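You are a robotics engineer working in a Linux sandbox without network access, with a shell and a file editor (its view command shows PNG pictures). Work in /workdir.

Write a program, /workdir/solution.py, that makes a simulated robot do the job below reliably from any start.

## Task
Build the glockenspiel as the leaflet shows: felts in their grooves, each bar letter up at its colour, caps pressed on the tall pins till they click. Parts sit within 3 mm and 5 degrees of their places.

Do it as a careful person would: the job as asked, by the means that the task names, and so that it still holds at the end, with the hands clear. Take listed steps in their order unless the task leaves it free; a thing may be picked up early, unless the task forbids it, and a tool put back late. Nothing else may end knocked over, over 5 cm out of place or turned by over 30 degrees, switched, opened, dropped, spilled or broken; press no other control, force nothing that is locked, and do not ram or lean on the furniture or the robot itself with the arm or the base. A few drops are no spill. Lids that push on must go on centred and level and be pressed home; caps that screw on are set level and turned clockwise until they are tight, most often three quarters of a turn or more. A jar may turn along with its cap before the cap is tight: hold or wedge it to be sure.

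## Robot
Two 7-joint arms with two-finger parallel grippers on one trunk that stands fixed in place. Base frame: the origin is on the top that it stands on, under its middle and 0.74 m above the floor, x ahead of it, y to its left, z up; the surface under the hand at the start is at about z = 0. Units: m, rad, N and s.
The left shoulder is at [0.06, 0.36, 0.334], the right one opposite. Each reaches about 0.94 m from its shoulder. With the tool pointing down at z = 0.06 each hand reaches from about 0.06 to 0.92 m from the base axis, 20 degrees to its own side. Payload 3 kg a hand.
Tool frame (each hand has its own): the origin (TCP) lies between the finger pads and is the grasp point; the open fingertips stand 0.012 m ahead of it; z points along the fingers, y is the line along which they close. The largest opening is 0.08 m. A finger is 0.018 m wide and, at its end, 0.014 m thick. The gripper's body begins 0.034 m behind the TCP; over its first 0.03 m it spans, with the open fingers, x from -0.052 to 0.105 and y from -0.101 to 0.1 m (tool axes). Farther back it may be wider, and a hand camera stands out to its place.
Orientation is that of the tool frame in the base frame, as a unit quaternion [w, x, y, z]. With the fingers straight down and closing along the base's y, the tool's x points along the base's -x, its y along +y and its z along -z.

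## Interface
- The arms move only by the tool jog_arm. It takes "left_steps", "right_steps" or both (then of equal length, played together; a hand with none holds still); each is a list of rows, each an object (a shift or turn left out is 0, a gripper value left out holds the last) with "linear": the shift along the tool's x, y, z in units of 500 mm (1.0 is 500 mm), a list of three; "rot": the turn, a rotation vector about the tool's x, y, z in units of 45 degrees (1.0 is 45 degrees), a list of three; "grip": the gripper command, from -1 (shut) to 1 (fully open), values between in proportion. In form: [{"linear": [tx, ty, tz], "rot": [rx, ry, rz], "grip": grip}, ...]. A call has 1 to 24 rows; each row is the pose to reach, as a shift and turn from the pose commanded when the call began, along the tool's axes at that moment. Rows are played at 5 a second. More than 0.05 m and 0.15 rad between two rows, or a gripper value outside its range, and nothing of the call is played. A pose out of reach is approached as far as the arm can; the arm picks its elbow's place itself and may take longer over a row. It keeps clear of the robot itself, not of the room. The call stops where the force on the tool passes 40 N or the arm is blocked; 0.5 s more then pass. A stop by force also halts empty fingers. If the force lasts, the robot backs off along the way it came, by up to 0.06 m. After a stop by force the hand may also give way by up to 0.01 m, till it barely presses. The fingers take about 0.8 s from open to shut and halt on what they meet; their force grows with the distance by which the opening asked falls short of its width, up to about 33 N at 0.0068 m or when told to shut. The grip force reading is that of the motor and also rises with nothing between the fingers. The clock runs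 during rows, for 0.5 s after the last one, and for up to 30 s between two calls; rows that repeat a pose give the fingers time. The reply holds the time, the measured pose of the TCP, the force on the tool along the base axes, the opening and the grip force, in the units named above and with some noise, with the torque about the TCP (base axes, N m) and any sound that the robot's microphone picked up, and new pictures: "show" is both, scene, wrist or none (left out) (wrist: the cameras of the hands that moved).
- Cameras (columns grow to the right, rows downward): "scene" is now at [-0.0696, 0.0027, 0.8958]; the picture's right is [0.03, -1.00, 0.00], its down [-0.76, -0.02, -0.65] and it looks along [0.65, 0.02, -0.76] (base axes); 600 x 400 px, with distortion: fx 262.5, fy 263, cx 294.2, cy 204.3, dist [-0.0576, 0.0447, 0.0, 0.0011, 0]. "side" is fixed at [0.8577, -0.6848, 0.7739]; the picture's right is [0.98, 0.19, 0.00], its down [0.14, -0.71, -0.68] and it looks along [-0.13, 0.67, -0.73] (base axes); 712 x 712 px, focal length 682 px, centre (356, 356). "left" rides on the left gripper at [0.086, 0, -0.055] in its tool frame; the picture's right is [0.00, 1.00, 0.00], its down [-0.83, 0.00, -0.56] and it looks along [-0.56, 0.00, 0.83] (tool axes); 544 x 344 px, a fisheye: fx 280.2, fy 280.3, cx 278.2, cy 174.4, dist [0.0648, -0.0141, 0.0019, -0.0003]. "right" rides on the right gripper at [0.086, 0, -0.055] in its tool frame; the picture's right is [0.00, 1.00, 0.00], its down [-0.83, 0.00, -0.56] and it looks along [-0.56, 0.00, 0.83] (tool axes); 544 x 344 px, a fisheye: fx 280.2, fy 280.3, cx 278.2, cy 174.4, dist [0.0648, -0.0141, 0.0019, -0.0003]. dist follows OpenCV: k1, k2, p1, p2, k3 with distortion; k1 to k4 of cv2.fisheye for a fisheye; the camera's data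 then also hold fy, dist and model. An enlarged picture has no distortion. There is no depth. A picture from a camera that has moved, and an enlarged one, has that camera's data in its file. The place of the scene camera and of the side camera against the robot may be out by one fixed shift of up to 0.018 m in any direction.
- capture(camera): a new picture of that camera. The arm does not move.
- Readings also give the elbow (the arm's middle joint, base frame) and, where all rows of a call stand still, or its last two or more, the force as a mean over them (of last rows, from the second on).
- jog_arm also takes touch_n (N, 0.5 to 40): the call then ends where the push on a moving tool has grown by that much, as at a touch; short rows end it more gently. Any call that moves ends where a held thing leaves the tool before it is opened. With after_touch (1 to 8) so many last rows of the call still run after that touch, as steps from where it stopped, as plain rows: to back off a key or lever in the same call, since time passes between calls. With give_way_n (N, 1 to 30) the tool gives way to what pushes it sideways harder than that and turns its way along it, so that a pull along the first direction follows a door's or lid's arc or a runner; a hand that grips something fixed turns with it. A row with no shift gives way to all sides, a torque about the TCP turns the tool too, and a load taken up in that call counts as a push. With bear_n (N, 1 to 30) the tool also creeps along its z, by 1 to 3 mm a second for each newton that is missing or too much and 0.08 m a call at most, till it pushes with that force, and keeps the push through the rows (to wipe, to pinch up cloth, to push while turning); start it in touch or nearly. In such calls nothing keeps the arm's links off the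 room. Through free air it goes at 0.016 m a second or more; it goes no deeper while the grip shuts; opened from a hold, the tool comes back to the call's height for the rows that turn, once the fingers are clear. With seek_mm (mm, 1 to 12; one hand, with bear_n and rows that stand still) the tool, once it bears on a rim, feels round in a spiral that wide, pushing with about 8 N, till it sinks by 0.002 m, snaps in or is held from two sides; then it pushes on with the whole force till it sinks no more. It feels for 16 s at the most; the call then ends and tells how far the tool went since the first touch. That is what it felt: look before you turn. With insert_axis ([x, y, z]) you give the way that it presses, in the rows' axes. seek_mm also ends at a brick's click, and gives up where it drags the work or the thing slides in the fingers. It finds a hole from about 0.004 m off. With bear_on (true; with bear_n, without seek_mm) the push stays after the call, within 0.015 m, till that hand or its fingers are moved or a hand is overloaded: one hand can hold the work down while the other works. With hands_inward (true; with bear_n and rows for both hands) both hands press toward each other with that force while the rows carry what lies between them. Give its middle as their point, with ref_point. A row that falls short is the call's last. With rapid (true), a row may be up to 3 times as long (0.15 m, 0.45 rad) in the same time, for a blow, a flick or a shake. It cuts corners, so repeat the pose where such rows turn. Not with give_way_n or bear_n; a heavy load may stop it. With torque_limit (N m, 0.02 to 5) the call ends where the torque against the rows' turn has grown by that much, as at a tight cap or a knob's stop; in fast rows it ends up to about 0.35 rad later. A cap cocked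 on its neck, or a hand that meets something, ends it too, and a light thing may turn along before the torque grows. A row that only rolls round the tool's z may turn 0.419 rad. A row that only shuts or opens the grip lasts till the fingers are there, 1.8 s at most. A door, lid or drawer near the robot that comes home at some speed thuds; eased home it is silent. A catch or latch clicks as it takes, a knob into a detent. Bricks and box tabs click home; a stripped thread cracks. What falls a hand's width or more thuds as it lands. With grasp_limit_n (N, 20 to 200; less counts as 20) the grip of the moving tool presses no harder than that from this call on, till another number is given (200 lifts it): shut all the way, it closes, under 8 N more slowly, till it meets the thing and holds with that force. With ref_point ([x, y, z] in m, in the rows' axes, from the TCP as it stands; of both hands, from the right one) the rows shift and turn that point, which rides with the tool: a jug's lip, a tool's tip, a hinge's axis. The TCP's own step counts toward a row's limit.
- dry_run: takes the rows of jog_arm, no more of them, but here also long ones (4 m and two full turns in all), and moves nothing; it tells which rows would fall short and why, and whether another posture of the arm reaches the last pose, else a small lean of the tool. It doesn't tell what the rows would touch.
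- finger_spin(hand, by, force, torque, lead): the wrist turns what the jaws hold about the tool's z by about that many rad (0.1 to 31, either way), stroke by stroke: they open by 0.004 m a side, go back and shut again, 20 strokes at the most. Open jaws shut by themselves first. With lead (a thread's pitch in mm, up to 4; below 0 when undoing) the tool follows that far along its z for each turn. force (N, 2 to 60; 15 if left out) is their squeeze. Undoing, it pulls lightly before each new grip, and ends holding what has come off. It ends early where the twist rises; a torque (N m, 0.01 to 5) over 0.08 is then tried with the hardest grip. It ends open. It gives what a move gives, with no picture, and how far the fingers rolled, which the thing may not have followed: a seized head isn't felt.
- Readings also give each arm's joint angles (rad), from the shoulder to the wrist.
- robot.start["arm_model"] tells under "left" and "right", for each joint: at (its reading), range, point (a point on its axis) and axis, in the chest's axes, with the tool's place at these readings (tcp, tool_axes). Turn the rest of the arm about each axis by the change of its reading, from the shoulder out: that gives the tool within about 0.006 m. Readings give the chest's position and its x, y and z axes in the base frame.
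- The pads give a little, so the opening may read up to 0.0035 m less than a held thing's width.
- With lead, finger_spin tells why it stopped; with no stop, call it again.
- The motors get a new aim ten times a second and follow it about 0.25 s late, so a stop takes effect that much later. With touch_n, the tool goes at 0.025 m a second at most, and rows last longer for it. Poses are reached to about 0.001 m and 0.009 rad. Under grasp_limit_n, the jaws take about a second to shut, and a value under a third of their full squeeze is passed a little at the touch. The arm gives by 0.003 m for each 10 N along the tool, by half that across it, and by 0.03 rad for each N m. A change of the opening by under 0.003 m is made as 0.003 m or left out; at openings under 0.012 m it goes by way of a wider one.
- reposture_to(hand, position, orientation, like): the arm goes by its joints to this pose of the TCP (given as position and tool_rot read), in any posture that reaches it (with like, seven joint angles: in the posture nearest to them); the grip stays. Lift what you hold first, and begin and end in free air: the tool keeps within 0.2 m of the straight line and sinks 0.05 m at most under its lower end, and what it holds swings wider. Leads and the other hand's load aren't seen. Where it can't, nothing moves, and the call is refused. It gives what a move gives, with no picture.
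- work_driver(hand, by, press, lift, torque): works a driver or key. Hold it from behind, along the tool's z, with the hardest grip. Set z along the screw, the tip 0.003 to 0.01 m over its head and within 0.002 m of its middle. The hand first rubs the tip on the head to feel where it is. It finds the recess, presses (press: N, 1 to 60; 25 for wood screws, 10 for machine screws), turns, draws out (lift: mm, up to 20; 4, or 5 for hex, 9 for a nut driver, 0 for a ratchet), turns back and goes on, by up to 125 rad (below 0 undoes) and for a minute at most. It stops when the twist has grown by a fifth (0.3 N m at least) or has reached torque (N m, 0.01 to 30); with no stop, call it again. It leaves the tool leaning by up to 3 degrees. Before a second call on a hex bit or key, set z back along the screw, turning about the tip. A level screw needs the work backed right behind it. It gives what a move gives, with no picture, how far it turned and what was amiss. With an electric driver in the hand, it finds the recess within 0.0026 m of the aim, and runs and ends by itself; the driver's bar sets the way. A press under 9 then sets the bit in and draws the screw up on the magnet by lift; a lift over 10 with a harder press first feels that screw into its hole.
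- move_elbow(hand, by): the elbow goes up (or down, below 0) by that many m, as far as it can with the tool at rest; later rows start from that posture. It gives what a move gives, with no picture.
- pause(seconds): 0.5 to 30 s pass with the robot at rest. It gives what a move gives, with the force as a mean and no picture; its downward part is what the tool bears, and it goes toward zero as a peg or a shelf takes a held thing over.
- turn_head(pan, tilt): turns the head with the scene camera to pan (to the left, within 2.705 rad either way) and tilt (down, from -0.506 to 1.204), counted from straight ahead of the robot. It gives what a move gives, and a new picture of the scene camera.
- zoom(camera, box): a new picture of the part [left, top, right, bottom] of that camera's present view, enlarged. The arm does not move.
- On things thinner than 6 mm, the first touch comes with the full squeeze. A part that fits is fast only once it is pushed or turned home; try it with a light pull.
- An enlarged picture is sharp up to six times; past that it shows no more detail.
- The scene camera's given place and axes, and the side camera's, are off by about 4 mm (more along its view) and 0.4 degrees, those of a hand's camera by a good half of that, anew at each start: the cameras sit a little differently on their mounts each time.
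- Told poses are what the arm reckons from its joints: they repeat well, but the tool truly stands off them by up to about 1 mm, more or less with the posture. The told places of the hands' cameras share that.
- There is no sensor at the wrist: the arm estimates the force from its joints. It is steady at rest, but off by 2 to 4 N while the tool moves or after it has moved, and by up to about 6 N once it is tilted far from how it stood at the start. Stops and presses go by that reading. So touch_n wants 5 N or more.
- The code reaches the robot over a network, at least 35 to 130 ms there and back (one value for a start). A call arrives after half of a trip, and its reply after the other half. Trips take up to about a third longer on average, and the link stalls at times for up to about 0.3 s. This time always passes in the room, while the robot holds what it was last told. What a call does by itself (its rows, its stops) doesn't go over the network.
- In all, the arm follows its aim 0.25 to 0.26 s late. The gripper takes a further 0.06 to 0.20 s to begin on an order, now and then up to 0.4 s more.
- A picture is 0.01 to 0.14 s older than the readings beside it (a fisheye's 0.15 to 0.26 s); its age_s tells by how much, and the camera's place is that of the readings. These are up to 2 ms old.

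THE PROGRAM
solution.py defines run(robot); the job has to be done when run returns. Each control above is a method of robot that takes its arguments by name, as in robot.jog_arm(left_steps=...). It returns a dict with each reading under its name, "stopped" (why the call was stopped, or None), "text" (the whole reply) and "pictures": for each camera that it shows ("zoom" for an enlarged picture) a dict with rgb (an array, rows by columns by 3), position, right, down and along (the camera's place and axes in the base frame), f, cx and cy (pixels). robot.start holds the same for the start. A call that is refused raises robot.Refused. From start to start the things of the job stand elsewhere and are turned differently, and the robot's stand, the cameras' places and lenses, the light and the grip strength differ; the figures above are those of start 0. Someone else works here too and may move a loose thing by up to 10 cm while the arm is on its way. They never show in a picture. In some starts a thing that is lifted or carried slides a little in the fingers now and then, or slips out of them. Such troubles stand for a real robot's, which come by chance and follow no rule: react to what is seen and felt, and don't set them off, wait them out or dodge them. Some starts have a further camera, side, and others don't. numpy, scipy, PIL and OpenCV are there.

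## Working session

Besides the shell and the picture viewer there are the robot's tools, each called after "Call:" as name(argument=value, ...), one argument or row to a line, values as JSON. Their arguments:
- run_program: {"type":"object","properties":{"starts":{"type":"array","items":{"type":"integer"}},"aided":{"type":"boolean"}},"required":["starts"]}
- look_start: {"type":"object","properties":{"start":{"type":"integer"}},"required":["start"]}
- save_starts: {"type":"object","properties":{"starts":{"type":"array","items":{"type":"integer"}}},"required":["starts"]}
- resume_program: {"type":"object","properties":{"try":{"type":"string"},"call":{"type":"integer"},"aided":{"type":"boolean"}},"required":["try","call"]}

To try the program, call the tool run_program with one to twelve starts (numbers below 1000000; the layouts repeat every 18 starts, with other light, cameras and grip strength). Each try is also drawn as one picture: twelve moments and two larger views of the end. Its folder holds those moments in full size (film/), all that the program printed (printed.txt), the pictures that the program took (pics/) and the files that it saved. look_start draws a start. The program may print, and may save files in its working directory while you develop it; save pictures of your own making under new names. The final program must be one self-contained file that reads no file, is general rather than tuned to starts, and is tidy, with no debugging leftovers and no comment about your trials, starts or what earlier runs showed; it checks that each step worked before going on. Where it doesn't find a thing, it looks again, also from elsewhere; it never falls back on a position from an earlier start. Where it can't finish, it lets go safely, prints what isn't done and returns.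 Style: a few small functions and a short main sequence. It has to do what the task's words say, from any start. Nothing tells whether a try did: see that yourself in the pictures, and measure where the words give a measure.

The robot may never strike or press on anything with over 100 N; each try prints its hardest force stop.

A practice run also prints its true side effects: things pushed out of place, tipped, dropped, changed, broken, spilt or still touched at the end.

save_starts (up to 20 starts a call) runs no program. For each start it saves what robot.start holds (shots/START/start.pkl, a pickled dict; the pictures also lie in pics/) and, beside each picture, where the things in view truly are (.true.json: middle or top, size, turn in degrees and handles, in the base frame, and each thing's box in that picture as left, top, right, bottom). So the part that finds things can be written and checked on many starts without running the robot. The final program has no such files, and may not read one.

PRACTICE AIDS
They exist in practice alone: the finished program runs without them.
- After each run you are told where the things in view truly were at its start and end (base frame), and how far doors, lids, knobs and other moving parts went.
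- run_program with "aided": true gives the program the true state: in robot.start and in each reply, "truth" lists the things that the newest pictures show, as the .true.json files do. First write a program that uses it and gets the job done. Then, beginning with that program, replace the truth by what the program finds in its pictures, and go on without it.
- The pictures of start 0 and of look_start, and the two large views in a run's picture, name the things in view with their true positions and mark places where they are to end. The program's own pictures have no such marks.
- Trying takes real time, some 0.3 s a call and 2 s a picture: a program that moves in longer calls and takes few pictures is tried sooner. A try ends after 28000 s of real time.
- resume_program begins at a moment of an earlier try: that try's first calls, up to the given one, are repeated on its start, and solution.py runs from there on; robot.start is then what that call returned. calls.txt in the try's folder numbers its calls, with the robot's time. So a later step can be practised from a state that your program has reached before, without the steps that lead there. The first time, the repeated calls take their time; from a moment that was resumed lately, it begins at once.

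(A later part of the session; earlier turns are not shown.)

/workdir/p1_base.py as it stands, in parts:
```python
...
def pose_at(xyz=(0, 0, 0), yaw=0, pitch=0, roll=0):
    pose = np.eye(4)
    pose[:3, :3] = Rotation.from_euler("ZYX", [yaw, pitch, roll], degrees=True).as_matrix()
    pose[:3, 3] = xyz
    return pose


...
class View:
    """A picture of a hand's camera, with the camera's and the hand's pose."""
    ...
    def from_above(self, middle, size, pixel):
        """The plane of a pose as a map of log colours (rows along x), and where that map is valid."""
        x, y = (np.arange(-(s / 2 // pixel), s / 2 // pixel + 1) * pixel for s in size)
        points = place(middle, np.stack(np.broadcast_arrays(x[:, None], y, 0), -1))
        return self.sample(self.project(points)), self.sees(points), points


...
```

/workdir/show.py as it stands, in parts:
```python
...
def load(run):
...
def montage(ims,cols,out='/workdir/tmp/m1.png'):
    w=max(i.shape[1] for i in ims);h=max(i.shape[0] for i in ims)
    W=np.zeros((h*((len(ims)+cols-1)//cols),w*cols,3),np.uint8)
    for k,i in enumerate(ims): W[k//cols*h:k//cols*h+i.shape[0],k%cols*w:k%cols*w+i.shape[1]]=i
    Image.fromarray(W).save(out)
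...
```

```bash
cd /workdir && cat p2_find.py && cat dbg.py && cat build.py && cat show.py && cat e4.py && ls -la
```

```text
# ---------------------------------------------------------------- finding things

def chroma(log):
    return np.stack([log[..., 0] - log[..., 1], log[..., 2] - log[..., 1]], -1).astype(np.float32)


def turned(image, yaw):
    middle = ((image.shape[1] - 1) / 2, (image.shape[0] - 1) / 2)
    return cv2.warpAffine(image, cv2.getRotationMatrix2D(middle, yaw, 1), image.shape[1::-1])


def grid(size, pixel):
    ticks = np.arange(-(size / 2 // pixel), size / 2 // pixel + 1) * pixel
    return np.meshgrid(ticks, ticks, indexing="ij")


def spot_frame(view):
    """The frame's rough pose: the best match of its wood, its dots and the blue round it."""
    pixel = 0.002
    log, seen, points = view.from_above(pose_at((0.6, 0, FRAME_TOP)), (0.7, 0.9), pixel)
    x, y = grid(0.42, pixel)
    model = np.zeros(x.shape + (3,)) + BLUE
    model[(abs(x) < FRAME[0] / 2) & (abs(y) < FRAME[1] / 2)] = WOOD
    for colour, at in zip(COLOURS, NOTE_Y):
        model[np.hypot(x, y - at) < DOT_RADIUS] = colour
    inside = (abs(x) < FRAME[0] / 2 + 0.025) & (abs(y) < FRAME[1] / 2 + 0.025)
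    model = chroma(np.log(model))
    model = (model - model[inside].mean(axis=0)) * inside[..., None]
    image = chroma(log)
    image = (image - image[seen].mean(axis=0)) * seen[..., None]
    best = []
    for yaw in range(-60, 61, 3):
        score = cv2.matchTemplate(image, turned(model, yaw), cv2.TM_CCORR) / np.sum(model ** 2)
        row, column = np.unravel_index(score.argmax(), score.shape)
        best.append((score.max(), yaw, row + len(x) // 2, column + len(x) // 2))
    score, yaw, row, column = max(best)
    return pose_at(points[row, column], yaw), score


def find_frame(arm):
    for x, y in ((0.58, 0.04), (0.66, 0.15), (0.52, -0.05)):
        arm.go(pose_at((x, y * arm.side, 0.28), pitch=12), rest=3)
        view = arm.look()
        frame, match = spot_frame(view)
        frame, score, _ = fit([view], frame_outline, frame, (0.01, 0.01, 0, 0, 0, 3), (0.008, 0.006, 0.004, 0.002))
        mark([view], 'frame', frame, score); say('match', float(match))  #D
        if score > 0.4:
            return frame
    raise Stuck("the frame was not found")


def calibrate(arm, frame):
    """Looks at the frame from several sides to learn its exact pose and how the camera sits."""
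    views = []
    for x, y, z, yaw, pitch in ((0, 0, 0.13, 0, 25), (0, -0.03, 0.09, -90, 0), (0, 0.03, 0.09, 90, 0),
                                (0.02, -0.08, 0.09, 0, 0), (0.02, 0.08, 0.09, 0, 0)):
        arm.go(frame @ pose_at((x, y * arm.side, z), yaw * arm.side, pitch), rest=3)
        views.append(arm.look(NEAR_BOX))
    frame, score, change = fit(views, frame_outline, frame, (0.005, 0.005, 0.0005, 0, 0, 2),
                               (0.005, 0.005, 0.003, 0.002, 0.001, 0.0006), (0.003,) * 3 + (0.4,) * 3)
    mark(views, 'frame', frame, score); say('mount', fd(change))  #D
    if score < 0.4:
        raise Stuck("the frame could not be measured")
    arm.frame, arm.mount = frame, nudged(arm.mount, change)


# ---- debugging aids
LOG = []
NOTE = []
CALLS = [0]
def fmt(T):
    return f"({T[0,3]*1000:.1f} {T[1,3]*1000:.1f} {T[2,3]*1000:.1f} | {' '.join(f'{a:.2f}' for a in angles(T))})"
def fd(d):
    return '[' + ' '.join(f'{v*1000:.2f}' for v in d[:3]) + ' | ' + ' '.join(f'{np.degrees(v):.2f}' for v in d[3:]) + ']'
def say(*a):
    s = ' '.join(fmt(x) if isinstance(x, np.ndarray) and x.shape == (4, 4) else (f'{x:.4g}' if isinstance(x, float) else str(x)) for x in a)
    NOTE.append(s)
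def trace(arm, path, opening, options):
    r = arm.reading
    extra = [l for l in r['text'].split('\n') if not l.startswith(('left', 'right', 'chest', 'head', 'time_s'))]
    say('   .', r['time_s'], arm.name[0], arm.pose, 'err', fd(difference(path[-1], arm.pose)), 'w', r[arm.name + '_width'], 'F', r[arm.name + '_ft_force'], options or '', '!! ' + ' / '.join(extra) if extra else '')
def keep(arm, view, picture):
    view.number = len(LOG)
    LOG.append(dict(arm=arm.name, pic={k: v for k, v in picture.items() if k != 'rgb'}, mount=arm.mount.copy(), opening=arm.opening, frame=arm.frame, time=arm.reading['time_s'], fits=[]))
    say('   view', view.number, arm.name)
def mark(views, name, pose, score):
    for v in views:
        if hasattr(v, 'number') and v.number < len(LOG): LOG[v.number]['fits'].append((name, pose, score))
    say(' fit', name, [getattr(v, 'number', -1) for v in views], pose, f'{score:.2f}')
def dump():
    pickle.dump(LOG, open('log.pkl', 'wb'))
    open('trace.txt', 'w').write('\n'.join(NOTE) + '\n')
import sys,re
final=len(sys.argv)>1 and sys.argv[1]=='final'
last=sys.argv[1] if len(sys.argv)>1 and not final else None
parts=['p1_base.py']+([] if final else ['dbg.py'])+['p2_find.py','p3_job.py']+([last] if last else [])
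import os
s=''.join(open(p).read() for p in parts if os.path.exists(p))
if final:
    s=''.join(l for l in s.splitlines(True) if not l.rstrip().endswith('#D'))
else:
    s+='''

_run = run
def run(robot):
    try:
        _run(robot)
    finally:
        dump()
'''
open('solution.py','w').write(s); compile(s,'solution.py','exec'); print(len(s.splitlines()),'lines')
# usage: show.py run cols scale n1 n2 ... (n with suffix r = raw, no overlay)
import sys,glob,pickle,os
from PIL import Image
exec(open('/workdir/p1_base.py').read()+open('/workdir/dbg.py').read()+open('/workdir/p2_find.py').read())
def load(run):
    d=glob.glob(f'/workdir/runs/{int(run):03d}_*')[0]
    L=pickle.load(open(d+'/log.pkl','rb'))
    fs=sorted((f for f in glob.glob(d+'/pics/*.png') if not os.path.basename(f).startswith('000_')),key=lambda f:int(os.path.basename(f).split('_')[0]))
    assert len(fs)==len(L),(len(fs),len(L))
    def view(n):
        l=L[n]; pic=dict(l['pic'],rgb=np.array(Image.open(fs[n]).convert('RGB')))
        v=View(pic,l['mount'],l['opening']); v.rgb=pic['rgb']; v.info=l; v.number=10**6
        return v
    return L,view
def outline_of(name):
    return {'frame':frame_outline,'felt':felt_outline,'cap':cap_outline}.get(name) or bar_outline(int(name[3]))
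def draw(v,fits,sc,gamma=0.7,text=''):
    im=cv2.resize((255*(v.rgb/255)**gamma).astype(np.uint8),None,fx=sc,fy=sc,interpolation=cv2.INTER_AREA if sc<1 else cv2.INTER_CUBIC)
    for name,pose,score in fits:
        rows=outline_of(name)(place(inv(pose),v.camera[:3,3])); P=place(pose,rows[:,:3]); P=P[v.sees(P)]
        for u in (v.project(P)+0.5)*sc-0.5: cv2.circle(im,(int(u[0]*16),int(u[1]*16)),10,(0,255,0) if name!='frame' else (0,255,255),-1,cv2.LINE_AA,4)
        text+=f' {name}:{score:.2f}'
    cv2.putText(im,text,(2,14),0,0.45,(255,255,0),1)
    return im
def montage(ims,cols,out='/workdir/tmp/m1.png'):
    w=max(i.shape[1] for i in ims);h=max(i.shape[0] for i in ims)
    W=np.zeros((h*((len(ims)+cols-1)//cols),w*cols,3),np.uint8)
    for k,i in enumerate(ims): W[k//cols*h:k//cols*h+i.shape[0],k%cols*w:k%cols*w+i.shape[1]]=i
    Image.fromarray(W).save(out)
if __name__=='__main__':
    L,view=load(sys.argv[1]); ims=[]
    for a in sys.argv[4:]:
        v=view(int(a.rstrip('r'))); ims.append(draw(v,[] if a.endswith('r') else v.info['fits'],float(sys.argv[3]),text=a))
    montage(ims,int(sys.argv[2]))

def settle(arm, goal, tries=2):
    for _ in range(tries):
        arm.go(goal, rest=3)
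def held(arm, outline, guess, name, spread=(0.003,0.0005,0.002,1,2,1)):
    v=arm.look(NEAR_BOX)
    p,s,_=fit([v],outline,v.hand@guess,spread,(0.004,0.002,0.001,0.0006))
    mark([v],name,p,s); say('  in hand',inv(v.hand)@p)
    return v,inv(v.hand)@p
def run(robot):
    L,R=Arm(robot,'left'),Arm(robot,'right')
    L.go(pose_at((0.5,0.5,0.3)))
    calibrate(R,find_frame(R))
    for X,side,trials in ((0.722,-1,[(0,0.0012,0,1.5),(0,0.002,0,1.5),(0.002,0,0,1.5),(0,0,0.6,1.5),(0,0,0,1.5)]),(0.769,1,[(0,0,0.6,0),(0,0.0012,0,0),(0,0,0,0)])):
        felt=pose_at((X,0.01,0.019),90)
        G=pose_at((-0.072,0,0.012))
        R.go(raised(felt@G,0.06),opening=0.026,rest=3)
        v=R.look(NEAR_BOX); felt,s,_=fit([v],felt_outline,felt,(0.005,0.005,0.001,0,0,2),(0.005,0.003,0.001,0.0006)); mark([v],'felt',felt,s)
        R.go(felt@G,step=0.02,rest=2); R.grip(0); R.go(raised(felt@G,0.06),step=0.02)
        seat=R.frame@pose_at((side*GROOVE_X,0,0.007),90+side*GROOVE_SLANT)
        H=inv(G)
        R.go(raised(seat@G,0.04),step=0.025)
        for dx,dy,dyaw,pitch in trials:
            say('TRIAL',dx,dy,dyaw,pitch)
            R.go(raised(seat@G,0.012),step=0.01,rest=3)
            v,H=held(R,felt_outline,H,'felt')
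            f,s,_=fit([v],frame_outline,R.frame,(0.001,0.001,0,0,0,0.1),(0.002,0.001,0.0006)); mark([v],'frame',f,s)
            seat=f@pose_at((side*GROOVE_X,0,0.007),90+side*GROOVE_SLANT)
            end=pose_at((-0.145,0,-0.007))
            goal=lambda pitch:seat@end@pose_at((-dx,dy,0),dyaw,-pitch)@inv(end)@inv(H)
            settle(R,raised(goal(pitch),0.007))
            R.go(raised(goal(pitch),0.0003),step=0.002,touch_n=8,rest=2)
            v,H2=held(R,felt_outline,H,'felt'); say('  vs seat',inv(seat)@v.hand@H2)
            if pitch:
                R.go(raised(goal(0),-0.0005),step=0.001,touch_n=8,rest=2)
                v,H2=held(R,felt_outline,H,'felt'); say('  vs seat',inv(seat)@v.hand@H2)
        R.grip(0.018); R.go(raised(R.pose,0.06),step=0.02,rest=3)
        v=R.look(NEAR_BOX); p,s,_=fit([v],felt_outline,seat,(0.002,0.002,0.003,0,1,1),(0.003,0.001,0.0006)); mark([v],'felt',p,s); say('  vs seat',inv(seat)@p)
    for note,X in ((0,0.63),(1,0.52)):
        bar=pose_at((X,-0.28,0.024),90); G=pose_at((0,0,0.008)); O=bar_outline(note)
        R.go(raised(bar@G,0.06),opening=0.04,rest=3)
        v=R.look(NEAR_BOX); bar,s,_=fit([v],O,bar,(0.005,0.005,0.003,1,1,2),(0.005,0.003,0.001,0.0006)); mark([v],f'bar{note}',bar,s)
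        R.go(bar@G,step=0.02,rest=2); R.grip(0); R.go(raised(bar@G,0.07),step=0.02)
        seat=R.frame@pose_at((0,NOTE_Y[note],0.017)); H=inv(G)
        R.go(raised(seat@G,0.035),step=0.025)
        for dy in ((0.0015,0.003,0) if note==0 else (0,)):
            say('TRIAL',dy)
            R.go(raised(seat@G,0.023),step=0.01,rest=3)
            v,H=held(R,O,H,f'bar{note}')
            f,s,_=fit([v],lambda e:frame_outline(e,range(note+1,8)),R.frame,(0.001,0.001,0,0,0,0.1),(0.002,0.001,0.0006)); mark([v],'frame',f,s)
            goal=seat@pose_at((0,dy,0))@inv(H)
            settle(R,raised(goal,0.021),1)
            R.go(raised(goal,0.003),step=0.003,touch_n=6,rest=2)
            v,H2=held(R,O,H,f'bar{note}'); say('  vs seat',inv(seat)@v.hand@H2)
        R.grip(0.03); R.go(raised(R.pose,0.05),step=0.02,rest=3)
        v=R.look(NEAR_BOX); p,s,_=fit([v],O,seat,(0.002,0.002,0.003,1,1,1),(0.003,0.001,0.0006)); mark([v],f'bar{note}',p,s); say('  vs seat',inv(seat)@p)
    R.go(pose_at((0.6,-0.2,0.25),pitch=15),opening=0.08,rest=3); R.look()
    for c in ([0.775,-0.194,0.019],[0.81,-0.222,0.007],[0.795,-0.354,0.019],[0.707,-0.4,0.007]):
        for yaw in (0,60):
            R.go(pose_at(np.add(c,(0,0,0.06)),yaw),rest=3)
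            R.look((228,130,328,230))
total 140
drwxr-xr-x  7 agent agent  4096 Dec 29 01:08 .
drwxr-xr-x 22 root  root   4096 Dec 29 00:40 ..
-rw-r--r--  1 agent agent   517 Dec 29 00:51 a1.py
-rw-r--r--  1 agent agent  1780 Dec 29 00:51 a2.py
-rw-r--r--  1 agent agent  2496 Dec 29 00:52 a3.py
-rw-r--r--  1 agent agent   823 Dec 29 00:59 a4.py
-rw-r--r--  1 agent agent   506 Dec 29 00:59 a5.py
-rw-r--r--  1 agent agent   592 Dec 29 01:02 build.py
-rw-r--r--  1 agent agent  1525 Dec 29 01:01 dbg.py
-rw-r--r--  1 agent agent  1139 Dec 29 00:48 e2.py
-rw-r--r--  1 agent agent  3006 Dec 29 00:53 e3.py
-rw-r--r--  1 agent agent  3832 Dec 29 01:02 e4.py
-rw-r--r--  1 agent agent  1917 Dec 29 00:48 explib.py
-rw-r--r--  1 agent agent   512 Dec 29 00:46 mont.py
-rw-r--r--  1 agent agent 15621 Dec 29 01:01 p1_base.py
-rw-r--r--  1 agent agent  3019 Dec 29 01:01 p2_find.py
drwxr-xr-x  2 agent agent  4096 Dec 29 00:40 pics
drwxr-xr-x  7 agent agent  4096 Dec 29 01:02 runs
drwxr-xr-x 20 agent agent  4096 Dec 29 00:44 shots
-rw-r--r--  1 agent agent  2021 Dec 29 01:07 show.py
-rw-r--r--  1 agent agent 24083 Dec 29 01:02 solution.py
drwxr-xr-x  3 agent agent  4096 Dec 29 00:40 start0
-rw-r--r--  1 agent agent   858 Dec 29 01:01 t1.py
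-rw-r--r--  1 agent agent   942 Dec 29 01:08 t2.py
drwxr-xr-x  2 agent agent  4096 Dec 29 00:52 tmp
-rw-r--r--  1 agent agent  3203 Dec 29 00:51 vis.py
```

View /workdir/start0/pics/000_side.png

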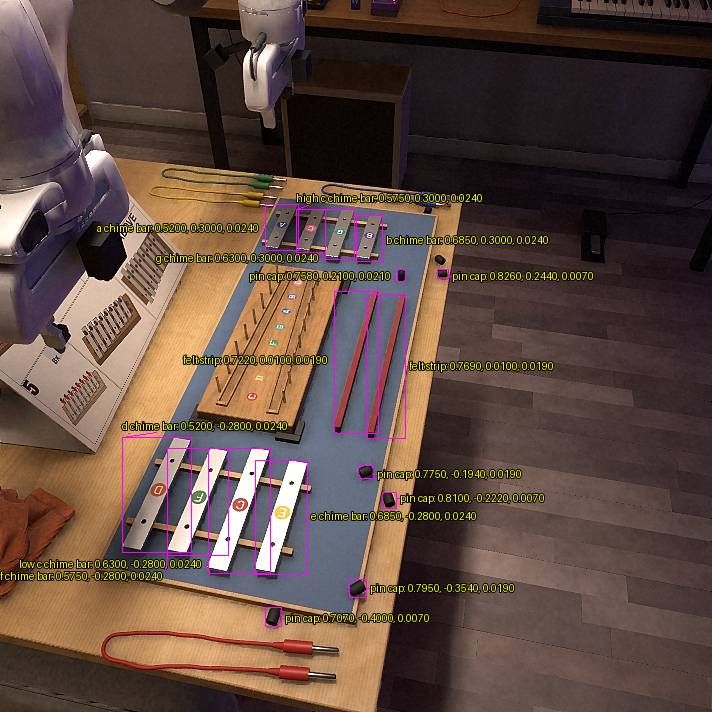

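View /workdir/start0/pics/000_scene.png

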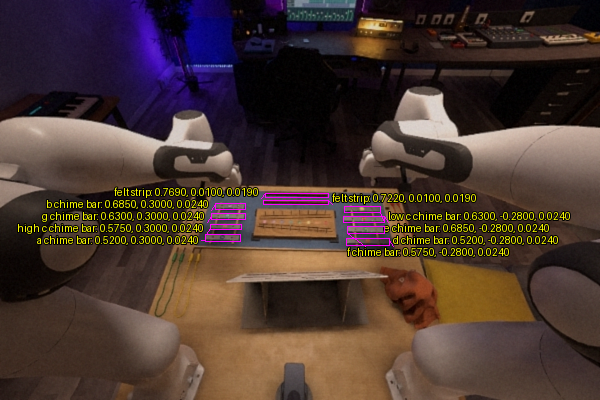

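```bash
cd /workdir && ls runs/* | head -60 && ls shots/0 shots/0/pics && python3 -c "
import json,glob
for s in range(18):
    f=glob.glob(f'shots/{s}/pics/*scene*.true.json')
    t=json.load(open(f[0]))
    if s==0: print(json.dumps(t)[:2500])
"
```

```text
runs/002_start1:
pics

runs/003_start4:
calls.txt
film
film.png
pics
printed.txt
solution.py

runs/004_start9:
calls.txt
film
film.png
log.pkl
pics
printed.txt
solution.py

runs/005_start9:
calls.txt
film
film.png
log.pkl
pics
printed.txt
solution.py

runs/006_start0:
calls.txt
film
film.png
log.pkl
pics
printed.txt
solution.py
trace.txt
shots/0:
pics
start.pkl

shots/0/pics:
000_left.json
000_left.png
000_left.true.json
000_right.json
000_right.png
000_right.true.json
000_scene.json
000_scene.png
000_scene.true.json
000_side.json
000_side.png
000_side.true.json
{"time_s": 0.0, "things": [{"name": "felt strip", "centre": [0.722, 0.01, 0.019], "size": [0.29, 0.01, 0.014], "yaw": 90.0, "tilt": 0, "foot_top_z": [0.012, 0.026], "box": [263, 200, 328, 204]}, {"name": "felt strip", "centre": [0.769, 0.01, 0.019], "size": [0.29, 0.01, 0.014], "yaw": 90.0, "tilt": 0, "foot_top_z": [0.012, 0.026], "box": [265, 193, 328, 197]}, {"name": "low c chime bar", "centre": [0.63, -0.28, 0.024], "size": [0.024, 0.175, 0.006], "yaw": -180.0, "tilt": 0, "foot_top_z": [0.021, 0.027], "box": [343, 216, 384, 222]}, {"name": "d chime bar", "centre": [0.52, -0.28, 0.024], "size": [0.024, 0.165, 0.006], "yaw": -180.0, "tilt": 0, "foot_top_z": [0.021, 0.027], "box": [346, 238, 389, 245]}, {"name": "e chime bar", "centre": [0.685, -0.28, 0.024], "size": [0.024, 0.156, 0.006], "yaw": 180.0, "tilt": 0, "foot_top_z": [0.021, 0.027], "box": [344, 206, 380, 212]}, {"name": "f chime bar", "centre": [0.575, -0.28, 0.024], "size": [0.024, 0.151, 0.006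], "yaw": -180.0, "tilt": 0, "foot_top_z": [0.021, 0.027], "box": [347, 226, 384, 233]}, {"name": "g chime bar", "centre": [0.63, 0.3, 0.024], "size": [0.024, 0.143, 0.006], "yaw": -180.0, "tilt": 0, "foot_top_z": [0.021, 0.027], "box": [211, 213, 245, 219]}, {"name": "a chime bar", "centre": [0.52, 0.3, 0.024], "size": [0.024, 0.135, 0.006], "yaw": -180.0, "tilt": 0, "foot_top_z": [0.021, 0.027], "box": [205, 234, 240, 241]}, {"name": "b chime bar", "centre": [0.685, 0.3, 0.024], "size": [0.024, 0.127, 0.006], "yaw": -180.0, "tilt": 0, "foot_top_z": [0.021, 0.027], "box": [215, 203, 245, 209]}, {"name": "high c chime bar", "centre": [0.575, 0.3, 0.024], "size": [0.024, 0.124, 0.006], "yaw": -180.0, "tilt": 0, "foot_top_z": [0.021, 0.027], "box": [210, 224, 241, 229]}, {"name": "pin cap", "centre": [0.775, -0.194, 0.019], "size": [0.014, 0.014, 0.017], "yaw": 129.0, "tilt": 88, "foot_top_z": [0.009, 0.029]}, {"name": "pin cap", "centre": [0.81, -0.222, 0.007], "size": [0.014, 0.014, 0.017], "yaw": 117.0, "tilt": 90, "foot_top_z": [0.0, 0.014]}, {"name": "pin cap", "centre": [0.795, -0.354, 0.019], "size": [0.014, 0.014, 0.017], "yaw": 130.0, "tilt": 88, "foot_top_z": [0.009, 0.029]}, {"name": "pin cap", "centre": [0.707, -0.4, 0.007], "size": [0.014, 0.014, 0.017], "yaw": -4.0, "tilt": 88, "foot_top_z": [-0.003, 0.017]}, {"name": "pin cap", "centre": [0.758, 0.21, 0.021], "size": [0.014, 0.014, 0.017], "yaw": -90.0, "tilt": 0, "foot_top_z": [0.012, 0.029]}, {"name": "pin cap", "centre": [0.826, 0.244, 0.
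```

```bash
cd /workdir && python3 -c "
import json,glob
import numpy as np
for s in range(18):
    th={}
    for f in glob.glob(f'shots/{s}/pics/*.true.json'):
        for t in json.load(open(f))['things']:
            th[(t['name'],tuple(t['centre']))]=t
    d=[t for t in th.values() if t['name'].startswith('d chime')][0]
    ox,oy=d['centre'][0]-0.52,d['centre'][1]+0.28
    print(s,'off',round(ox,3),round(oy,3),'side' if glob.glob(f'shots/{s}/pics/*side.png') else '')
    print('   felts',[(round(t['centre'][0]-ox-.595,3),round(t['centre'][1]-oy-.01,3),t['centre'][2],t['yaw'],t['tilt']) for t in th.values() if 'felt' in t['name']])
    print('   caps',[(round(t['centre'][0]-ox-.595,3),round(t['centre'][1]-oy-.01,3),t['centre'][2],t['tilt']) for t in th.values() if 'cap' in t['name']])
    print('   other',set(t['name'] for t in th.values() if not any(k in t['name'] for k in ('cap','felt','chime'))))
"; cat runs/006_start0/trace.txt | head -60
```

```text
0 off 0.0 0.0 side
   felts [(0.127, 0.0, 0.019, 90.0, 0), (0.174, 0.0, 0.019, 90.0, 0)]
   caps [(0.18, -0.204, 0.019, 88), (0.215, -0.232, 0.007, 90), (0.2, -0.364, 0.019, 88), (0.112, -0.41, 0.007, 88), (0.163, 0.2, 0.021, 0), (0.231, 0.234, 0.007, 90)]
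   other set()
1 off 0.0 -0.05 side
   felts [(0.127, -0.0, 0.019, 90.0, 0), (0.174, -0.0, 0.019, 90.0, 0)]
   caps [(0.163, -0.2, 0.021, 0), (0.126, -0.252, 0.019, 90), (0.199, -0.418, 0.007, 90), (0.092, -0.417, 0.007, 88), (0.163, 0.2, 0.021, 0), (0.219, 0.229, 0.007, 90)]
   other set()
2 off 0.0 0.0 side
   felts [(0.127, 0.0, 0.019, 90.0, 0), (0.174, 0.0, 0.019, 90.0, 0)]
   caps [(0.156, -0.215, 0.019, 90), (0.192, -0.268, 0.019, 90), (0.202, -0.334, 0.019, 90), (0.11, -0.39, 0.019, 90), (0.193, 0.218, 0.019, 90), (0.163, 0.25, 0.021, 0)]
   other set()
3 off 0.0 0.0 side
   felts [(0.127, 0.0, 0.019, 90.0, 0), (0.174, 0.0, 0.019, 90.0, 0)]
   caps [(0.163, -0.2, 0.021, 0), (0.135, -0.229, 0.019, 90), (0.192, -0.32, 0.019, 90), (0.191, -0.425, 0.007, 90), (0.221, 0.226, 0.007, 90), (0.221, 0.274, 0.007, 88)]
   other set()
4 off 0.0 0.0 side
   felts [(0.127, 0.0, 0.019, 90.0, 0), (0.174, 0.0, 0.019, 90.0, 0)]
   caps [(0.14, -0.2, 0.019, 90), (0.205, -0.255, 0.019, 90), (0.147, -0.303, 0.019, 90), (0.18, -0.369, 0.019, 90), (0.163, 0.2, 0.021, 0), (0.223, 0.232, 0.007, 88)]
   other set()
5 off 0.0 -0.05 side
   felts [(0.127, -0.0, 0.019, 90.0, 0), (0.183, -0.049, 0.019, -98.0, 0)]
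   caps [(0.219, -0.232, 0.007, 90), (0.163, -0.25, 0.021, 0), (0.146, -0.284, 0.019, 90), (0.147, -0.383, 0.019, 90), (0.218, 0.2, 0.007, 90), (0.172, 0.27, 0.019, 90)]
   other set()
6 off 0.0 0.0 side
   felts [(0.127, 0.0, 0.019, 90.0, 0), (0.174, 0.0, 0.019, 90.0, 0)]
   caps [(0.148, -0.226, 0.019, 90), (0.136, -0.268, 0.019, 90), (0.191, -0.352, 0.019, 90), (0.221, -0.37, 0.007, 90), (0.191, 0.201, 0.019, 90), (0.204, 0.236, 0.019, 90)]
   other set()
7 off 0.0 0.0 side
   felts [(0.127, 0.0, 0.019, 90.0, 0), (0.174, 0.0, 0.019, 90.0, 0)]
   caps [(0.201, -0.192, 0.019, 90), (0.187, -0.265, 0.019, 90), (0.136, -0.302, 0.019, 90), (0.139, -0.413, 0.007, 90), (0.193, 0.22, 0.019, 90), (0.195, 0.265, 0.019, 90)]
   other set()
8 off 0.0 0.0 side
   felts [(0.127, 0.0, 0.019, 90.0, 0), (0.174, 0.0, 0.019, 90.0, 0)]
   caps [(0.163, -0.2, 0.021, 0), (0.204, -0.257, 0.019, 90), (0.13, -0.329, 0.019, 90), (0.129, -0.417, 0.007, 88), (0.163, 0.2, 0.021, 0), (0.203, 0.242, 0.019, 90)]
   other set()
9 off 0.0 0.0 side
   felts [(0.127, 0.0, 0.019, 90.0, 0), (0.174, 0.0, 0.019, 90.0, 0)]
   caps [(0.147, -0.249, 0.019, 90), (0.124, -0.284, 0.019, 90), (0.219, -0.372, 0.009, 180), (0.222, -0.411, 0.007, 90), (0.163, 0.2, 0.021, 0), (0.222, 0.229, 0.007, 90)]
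   other set()
10 off 0.05 -0.05 side
   felts [(0.127, -0.0, 0.019, 90.0, 0), (0.174, -0.0, 0.019, 90.0, 0)]
   caps [(0.124, -0.219, 0.019, 90), (0.13, -0.276, 0.019, 90), (0.196, -0.31, 0.019, 90), (0.172, -0.379, 0.019, 90), (0.203, 0.218, 0.019, 90), (0.163, 0.25, 0.021, 0)]
   other set()
11 off 0.0 0.05 side
   felts [(0.127, -0.0, 0.019, 90.0, 0), (0.174, -0.0, 0.019, 90.0, 0)]
   caps [(0.132, -0.222, 0.019, 90), (0.134, -0.264, 0.019, 90), (0.162, -0.358, 0.019, 90), (0.131, -0.458, 0.007, 90), (0.227, 0.225, 0.007, 88), (0.213, 0.247, 0.009, 0)]
   other set()
12 off 0.0 0.05 side
   felts [(0.127, -0.0, 0.019, 90.0, 0), (0.178, -0.034, 0.019, 101.0, 0)]
   caps [(0.163, -0.2, 0.021, 0), (0.198, -0.217, 0.019, 88), (0.203, -0.288, 0.019, 84), (0.2, -0.334, 0.019, 88), (0.219, 0.194, 0.007, 90), (0.221, 0.248, 0.007, 90)]
   other set()
13 off 0.0 0.0 side
   felts [(0.127, 0.0, 0.019, 90.0, 0), (0.188, -0.012, 0.019, -95.0, 0)]
   caps [(0.205, -0.204, 0.019, 90), (0.218, -0.275, 0.007, 90), (0.163, -0.3, 0.021, 0), (0.221, -0.38, 0.007, 88), (0.166, 0.22, 0.019, 90), (0.163, 0.25, 0.021, 0)]
   other set()
14 off 0.0 0.0 side
   felts [(0.127, 0.0, 0.019, 90.0, 0), (0.174, 0.0, 0.019, 90.0, 0)]
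   caps [(0.184, -0.203, 0.019, 90), (0.135, -0.286, 0.019, 90), (0.189, -0.32, 0.019, 90), (0.124, -0.456, 0.007, 90), (0.163, 0.2, 0.021, 0), (0.213, 0.235, 0.007, 88)]
   other set()
15 off 0.0 0.0 side
   felts [(0.126, 0.022, 0.019, -97.0, 0), (0.174, 0.0, 0.019, 90.0, 0)]
   caps [(0.133, -0.211, 0.019, 90), (0.203, -0.25, 0.019, 90), (0.227, -0.343, 0.007, 88), (0.151, -0.381, 0.019, 90), (0.226, 0.193, 0.007, 90), (0.223, 0.233, 0.007, 88)]
   other set()
16 off 0.0 0.0 side
   felts [(0.127, 0.0, 0.019, 90.0, 0), (0.193, 0.001, 0.019, -90.0, 0)]
   caps [(0.134, -0.224, 0.019, 90), (0.129, -0.28, 0.019, 90), (0.142, -0.321, 0.019, 90), (0.167, -0.415, 0.007, 90), (0.223, 0.221, 0.007, 90), (0.19, 0.268, 0.019, 90)]
   other set()
17 off 0.0 0.0 side
   felts [(0.127, 0.0, 0.019, 90.0, 0), (0.174, 0.0, 0.019, 90.0, 0)]
   caps [(0.221, -0.194, 0.007, 90), (0.242, -0.297, 0.007, 90), (0.15, -0.307, 0.019, 90), (0.15, -0.418, 0.007, 90), (0.163, 0.2, 0.021, 0), (0.184, 0.244, 0.019, 90)]
   other set()
   . 1.8 l (500.0 500.2 300.4 | 0.00 -0.23 -0.11) err [0.00 0.20 0.40 | -0.11 -0.23 0.00] w 0.08 F [-1.1, -2.9, -0.7]  
   . 4.4 r (579.3 -39.9 279.7 | 0.00 12.06 0.00) err [-0.62 0.10 -0.44 | 0.00 0.06 0.00] w 0.08 F [0.6, 0.7, -1.0]  
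   view 0 right
 fit frame [0] (595.4 11.0 38.0 | -0.15 0.00 0.00) 0.59
match 0.5649
   . 6.9 r (595.8 10.9 168.2 | -0.37 25.07 -0.08) err [0.32 -0.04 0.32 | 0.01 0.07 -0.20] w 0.08 F [-0.4, -0.1, 0.5]  
   view 1 right
   . 11.3 r (595.3 40.9 128.3 | 90.00 0.08 -0.24) err [-0.13 0.14 0.27 | -0.24 0.08 0.15] w 0.08 F [0.1, -0.3, 0.5]  
   view 2 right
   . 16 r (595.4 -11.5 127.3 | -66.74 0.16 0.03) err [-7.55 0.06 -0.70 | -0.00 0.16 23.40] w 0.08 F [1.7, 2.5, -0.4]  
   . 17.9 r (595.5 -19.2 127.8 | -90.16 -0.08 -0.08) err [0.15 0.18 -0.20 | -0.08 -0.08 -0.01] w 0.08 F [0.1, 1.1, -1.6]  
   view 3 right
   . 21.6 r (615.5 90.7 128.2 | -0.34 0.34 -0.00) err [-0.07 -0.21 0.17 | -0.00 0.34 -0.20] w 0.08 F [0.6, -0.4, 0.1]  
   view 4 right
   . 24 r (616.1 -68.7 127.0 | 0.23 -0.34 0.11) err [0.92 0.37 -0.95 | 0.12 -0.34 0.38] w 0.08 F [-1.3, 0.4, -0.6]  
   view 5 right
 fit frame [1, 2, 3, 4, 5] (596.3 10.9 39.0 | 0.03 0.00 0.00) 0.65
mount [0.06 -0.03 2.16 | -0.18 0.06 -0.15]
   . 27.8 r (721.9 -62.1 91.0 | 89.84 -0.24 0.08) err [-0.10 0.09 -0.02 | 0.08 -0.24 -0.16] w 0.026 F [-0.8, 1.8, -0.7]  
   view 6 right
 fit felt [6] (723.3 12.3 19.2 | 90.02 0.00 0.00) 0.74
   . 29.6 r (723.1 -60.7 31.5 | 89.84 0.24 -0.08) err [-1.04 0.23 0.31 | -0.08 0.24 -0.18] w 0.026 F [-0.6, 1.9, -1.2]  
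   . 31 r (723.1 -60.7 31.6 | 89.84 0.24 -0.08) err [-0.00 -0.00 0.10 | 0.00 0.00 0.00] w 0.0081 F [-0.6, 1.8, -1.1]  
   . 32.4 r (723.6 -59.3 91.3 | 89.84 -0.08 0.24) err [0.36 -0.27 0.11 | 0.24 -0.08 -0.18] w 0.0081 F [0.2, -0.5, -1.6]  
   . 34.4 r (563.6 -62.4 97.1 | 87.41 -0.16 0.00) err [-1.39 0.18 -0.86 | 0.00 -0.16 0.56] w 0.0081 F [1.0, 0.6, -2.3]  
TRIAL 0 0.0012 0 1.5
   . 36.2 r (564.4 -60.9 69.8 | 86.92 -0.16 0.00) err [0.15 -0.54 -0.16 | 0.00 -0.16 0.07] w 0.0081 F [0.7, 0.6, 0.1]  
   view 7 right
 fit felt [7] (568.8 14.2 55.7 | 86.77 -5.50 0.32) 0.67
  in hand (74.8 -0.1 -14.6 | -0.14 -5.43 0.25)
 fit frame [7] (596.2 10.7 39.0 | 0.02 0.00 0.00) 0.64
   . 37.8 r (562.8 -63.0 76.9 | 86.67 4.21 -0.28) err [-0.00 -0.33 0.50 | -0.02 0.28 -0.29] w 0.0081 F [-0.5, 0.6, -1.8]  
   . 39.2 r (561.7 -62.8 76.7 | 86.67 4.21 -0.28) err [0.15 0.78 0.31 | -0.02 0.28 -0.29] w 0.0081 F [1.1, 0.0, -1.0]  
   . 41 r (562.5 -62.8 69.4 | 87.15 3.48 -0.33) err [0.24 -0.01 -0.29 | -0.10 -0.45 0.19] w 0.0081 F [0.2, -0.1, 1.3] {'touch_n': 8} 
   view 8 right
 fit felt [8] (566.8 10.8 50.1 | 86.74 -2.79 0.01) 0.70
  in hand (74.7 -0.3 -14.4 | -0.34 -6.27 0.29)
  vs seat (0.0 0.9 4.1 | -0.10 -2.79 0.01)
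   . 42.8 r (562.8 -62.2 68.0 | 86.99 4.78 -0.21) err [-0.09 -0.32 0.94 | 0.03 -0.65 0.03] w 0.0081 F [0.2, 0.0, 1.8] {'touch_n': 8} 
   view 9 right
 fit felt [9] (566.7 10.4 46.4 | 86.65 -1.65 -0.01) 0.77
  in hand (74.5 -0.3 -15.5 | -0.34 -6.42 0.17)
  vs seat (-0.3 1.0 0.4 | -0.19 -1.65 -0.01)
TRIAL 0 0.002 0 1.5
   . 44.4 r (563.6 -61.4 69.4 | 87.00 0.97 -0.19) err [-0.22 0.10 -0.53 | -0.19 0.97 0.16] w 0.0081 F [-1.2, 0.5, -2.4]  
   view 10 right
 fit felt [10] (567.9 12.9 52.5 | 86.74 -5.92 0.08) 0.76
  in hand (74.5 -0.1 -15.4 | -0.29 -6.91 0.25)
 fit frame [10] (596.1 10.6 39.0 | 0.04 0.00 0.00) 0.66
   . 45.9 r (561.6 -61.9 79.0 | 87.07 5.27 -0.22) err [0.26 0.14 -0.09 | 0.02 -0.14 -0.05] w 0.0081 F [-0.6, 0.7, -3.2]  
   . 47.3 r (561.5 -62.0 78.9 | 87.07 5.27 -0.22) err [0.16 0.23 -0.19 | 0.02 -0.14 -0.05] w 0.0081 F [-0.6, 0.7, -3.2]  
   . 49.2 r (562.1 -62.1 73.1 | 86.99 4.94 -0.21) err [0.01 -0.37 0.69 | 0.03 -0.47 -0.13] w 0.0081 F [-1.2, 0.4, 1.0] {'touch_n': 8} 
   view 11 right
 fit felt [11] (566.1 11.0 50.9 | 86.79 -2.09 0.07) 0.77
  in hand (74.6 -0.1 -16.1 | -0.24 -7.00 0.30)
  vs seat (0.3 1.5 4.9 | -0.07 -2.09 0.07)
   . 51.1 r (561.8 -62.3 69.7 | 86.99 6.65 -0.18) err [-1.04 -0.11 -0.14 | 0.06 -0.26 -0.13] w 0.0081 F [1.4, 0.0, 2.9] {'touch_n': 8} 
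   view 12 right
 fit felt [12] (565.6 9.2 43.7 | 86.76 -0.50 0.13) 0.74
  in hand (74.4 -0.1 -17.4 | -0.24 -7.20 0.38)
```

```bash
cd /workdir && cat > off.py <<'E'
import sys,glob,pickle,os,json
from PIL import Image
exec(open('/workdir/p1_base.py').read()+open('/workdir/dbg.py').read()+open('/workdir/p2_find.py').read())
from show import montage
def shot(s,name):
    st=pickle.load(open(f'/workdir/shots/{s}/start.pkl','rb'))
    pic=st['pictures'][name]
    v=View(pic,np.eye(4),0.08); v.rgb=pic['rgb']; v.number=10**6
    th={}
    for f in glob.glob(f'/workdir/shots/{s}/pics/*.true.json'):
        for t in json.load(open(f))['things']: th[(t['name'],tuple(t['centre']))]=t
    th=list(th.values())
    d=[t for t in th if t['name'].startswith('d chime')][0]
    frame=pose_at((d['centre'][0]+0.075,d['centre'][1]+0.29,0.038))
    return v,frame,th
def top(v,frame,z,mid=(0.06,0),size=(0.5,1.1),pixel=0.001):
    log,seen,P=v.from_above(frame@pose_at((*mid,z-0.038)),size,pixel)
    im=(255*np.clip((np.exp(log)-6)/255,0,1)**0.8*seen[...,None]).astype(np.uint8)
    return im[::-1,::-1].copy()
E
python3 -c "
from off import *
ims=[]
for s in (0,3,5,9,10,14):
    v,f,th=shot(s,'left'); a=top(v,f,0.02,(0.06,0.2),(0.42,0.7))
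    v,f,th=shot(s,'right'); b=top(v,f,0.02,(0.06,-0.2),(0.42,0.7))
    ims+=[a,b]
montage(ims[:6],2,'tmp/m1.png'); montage(ims[6:],2,'tmp/m2.png')
"
```

```text
(no output)
```

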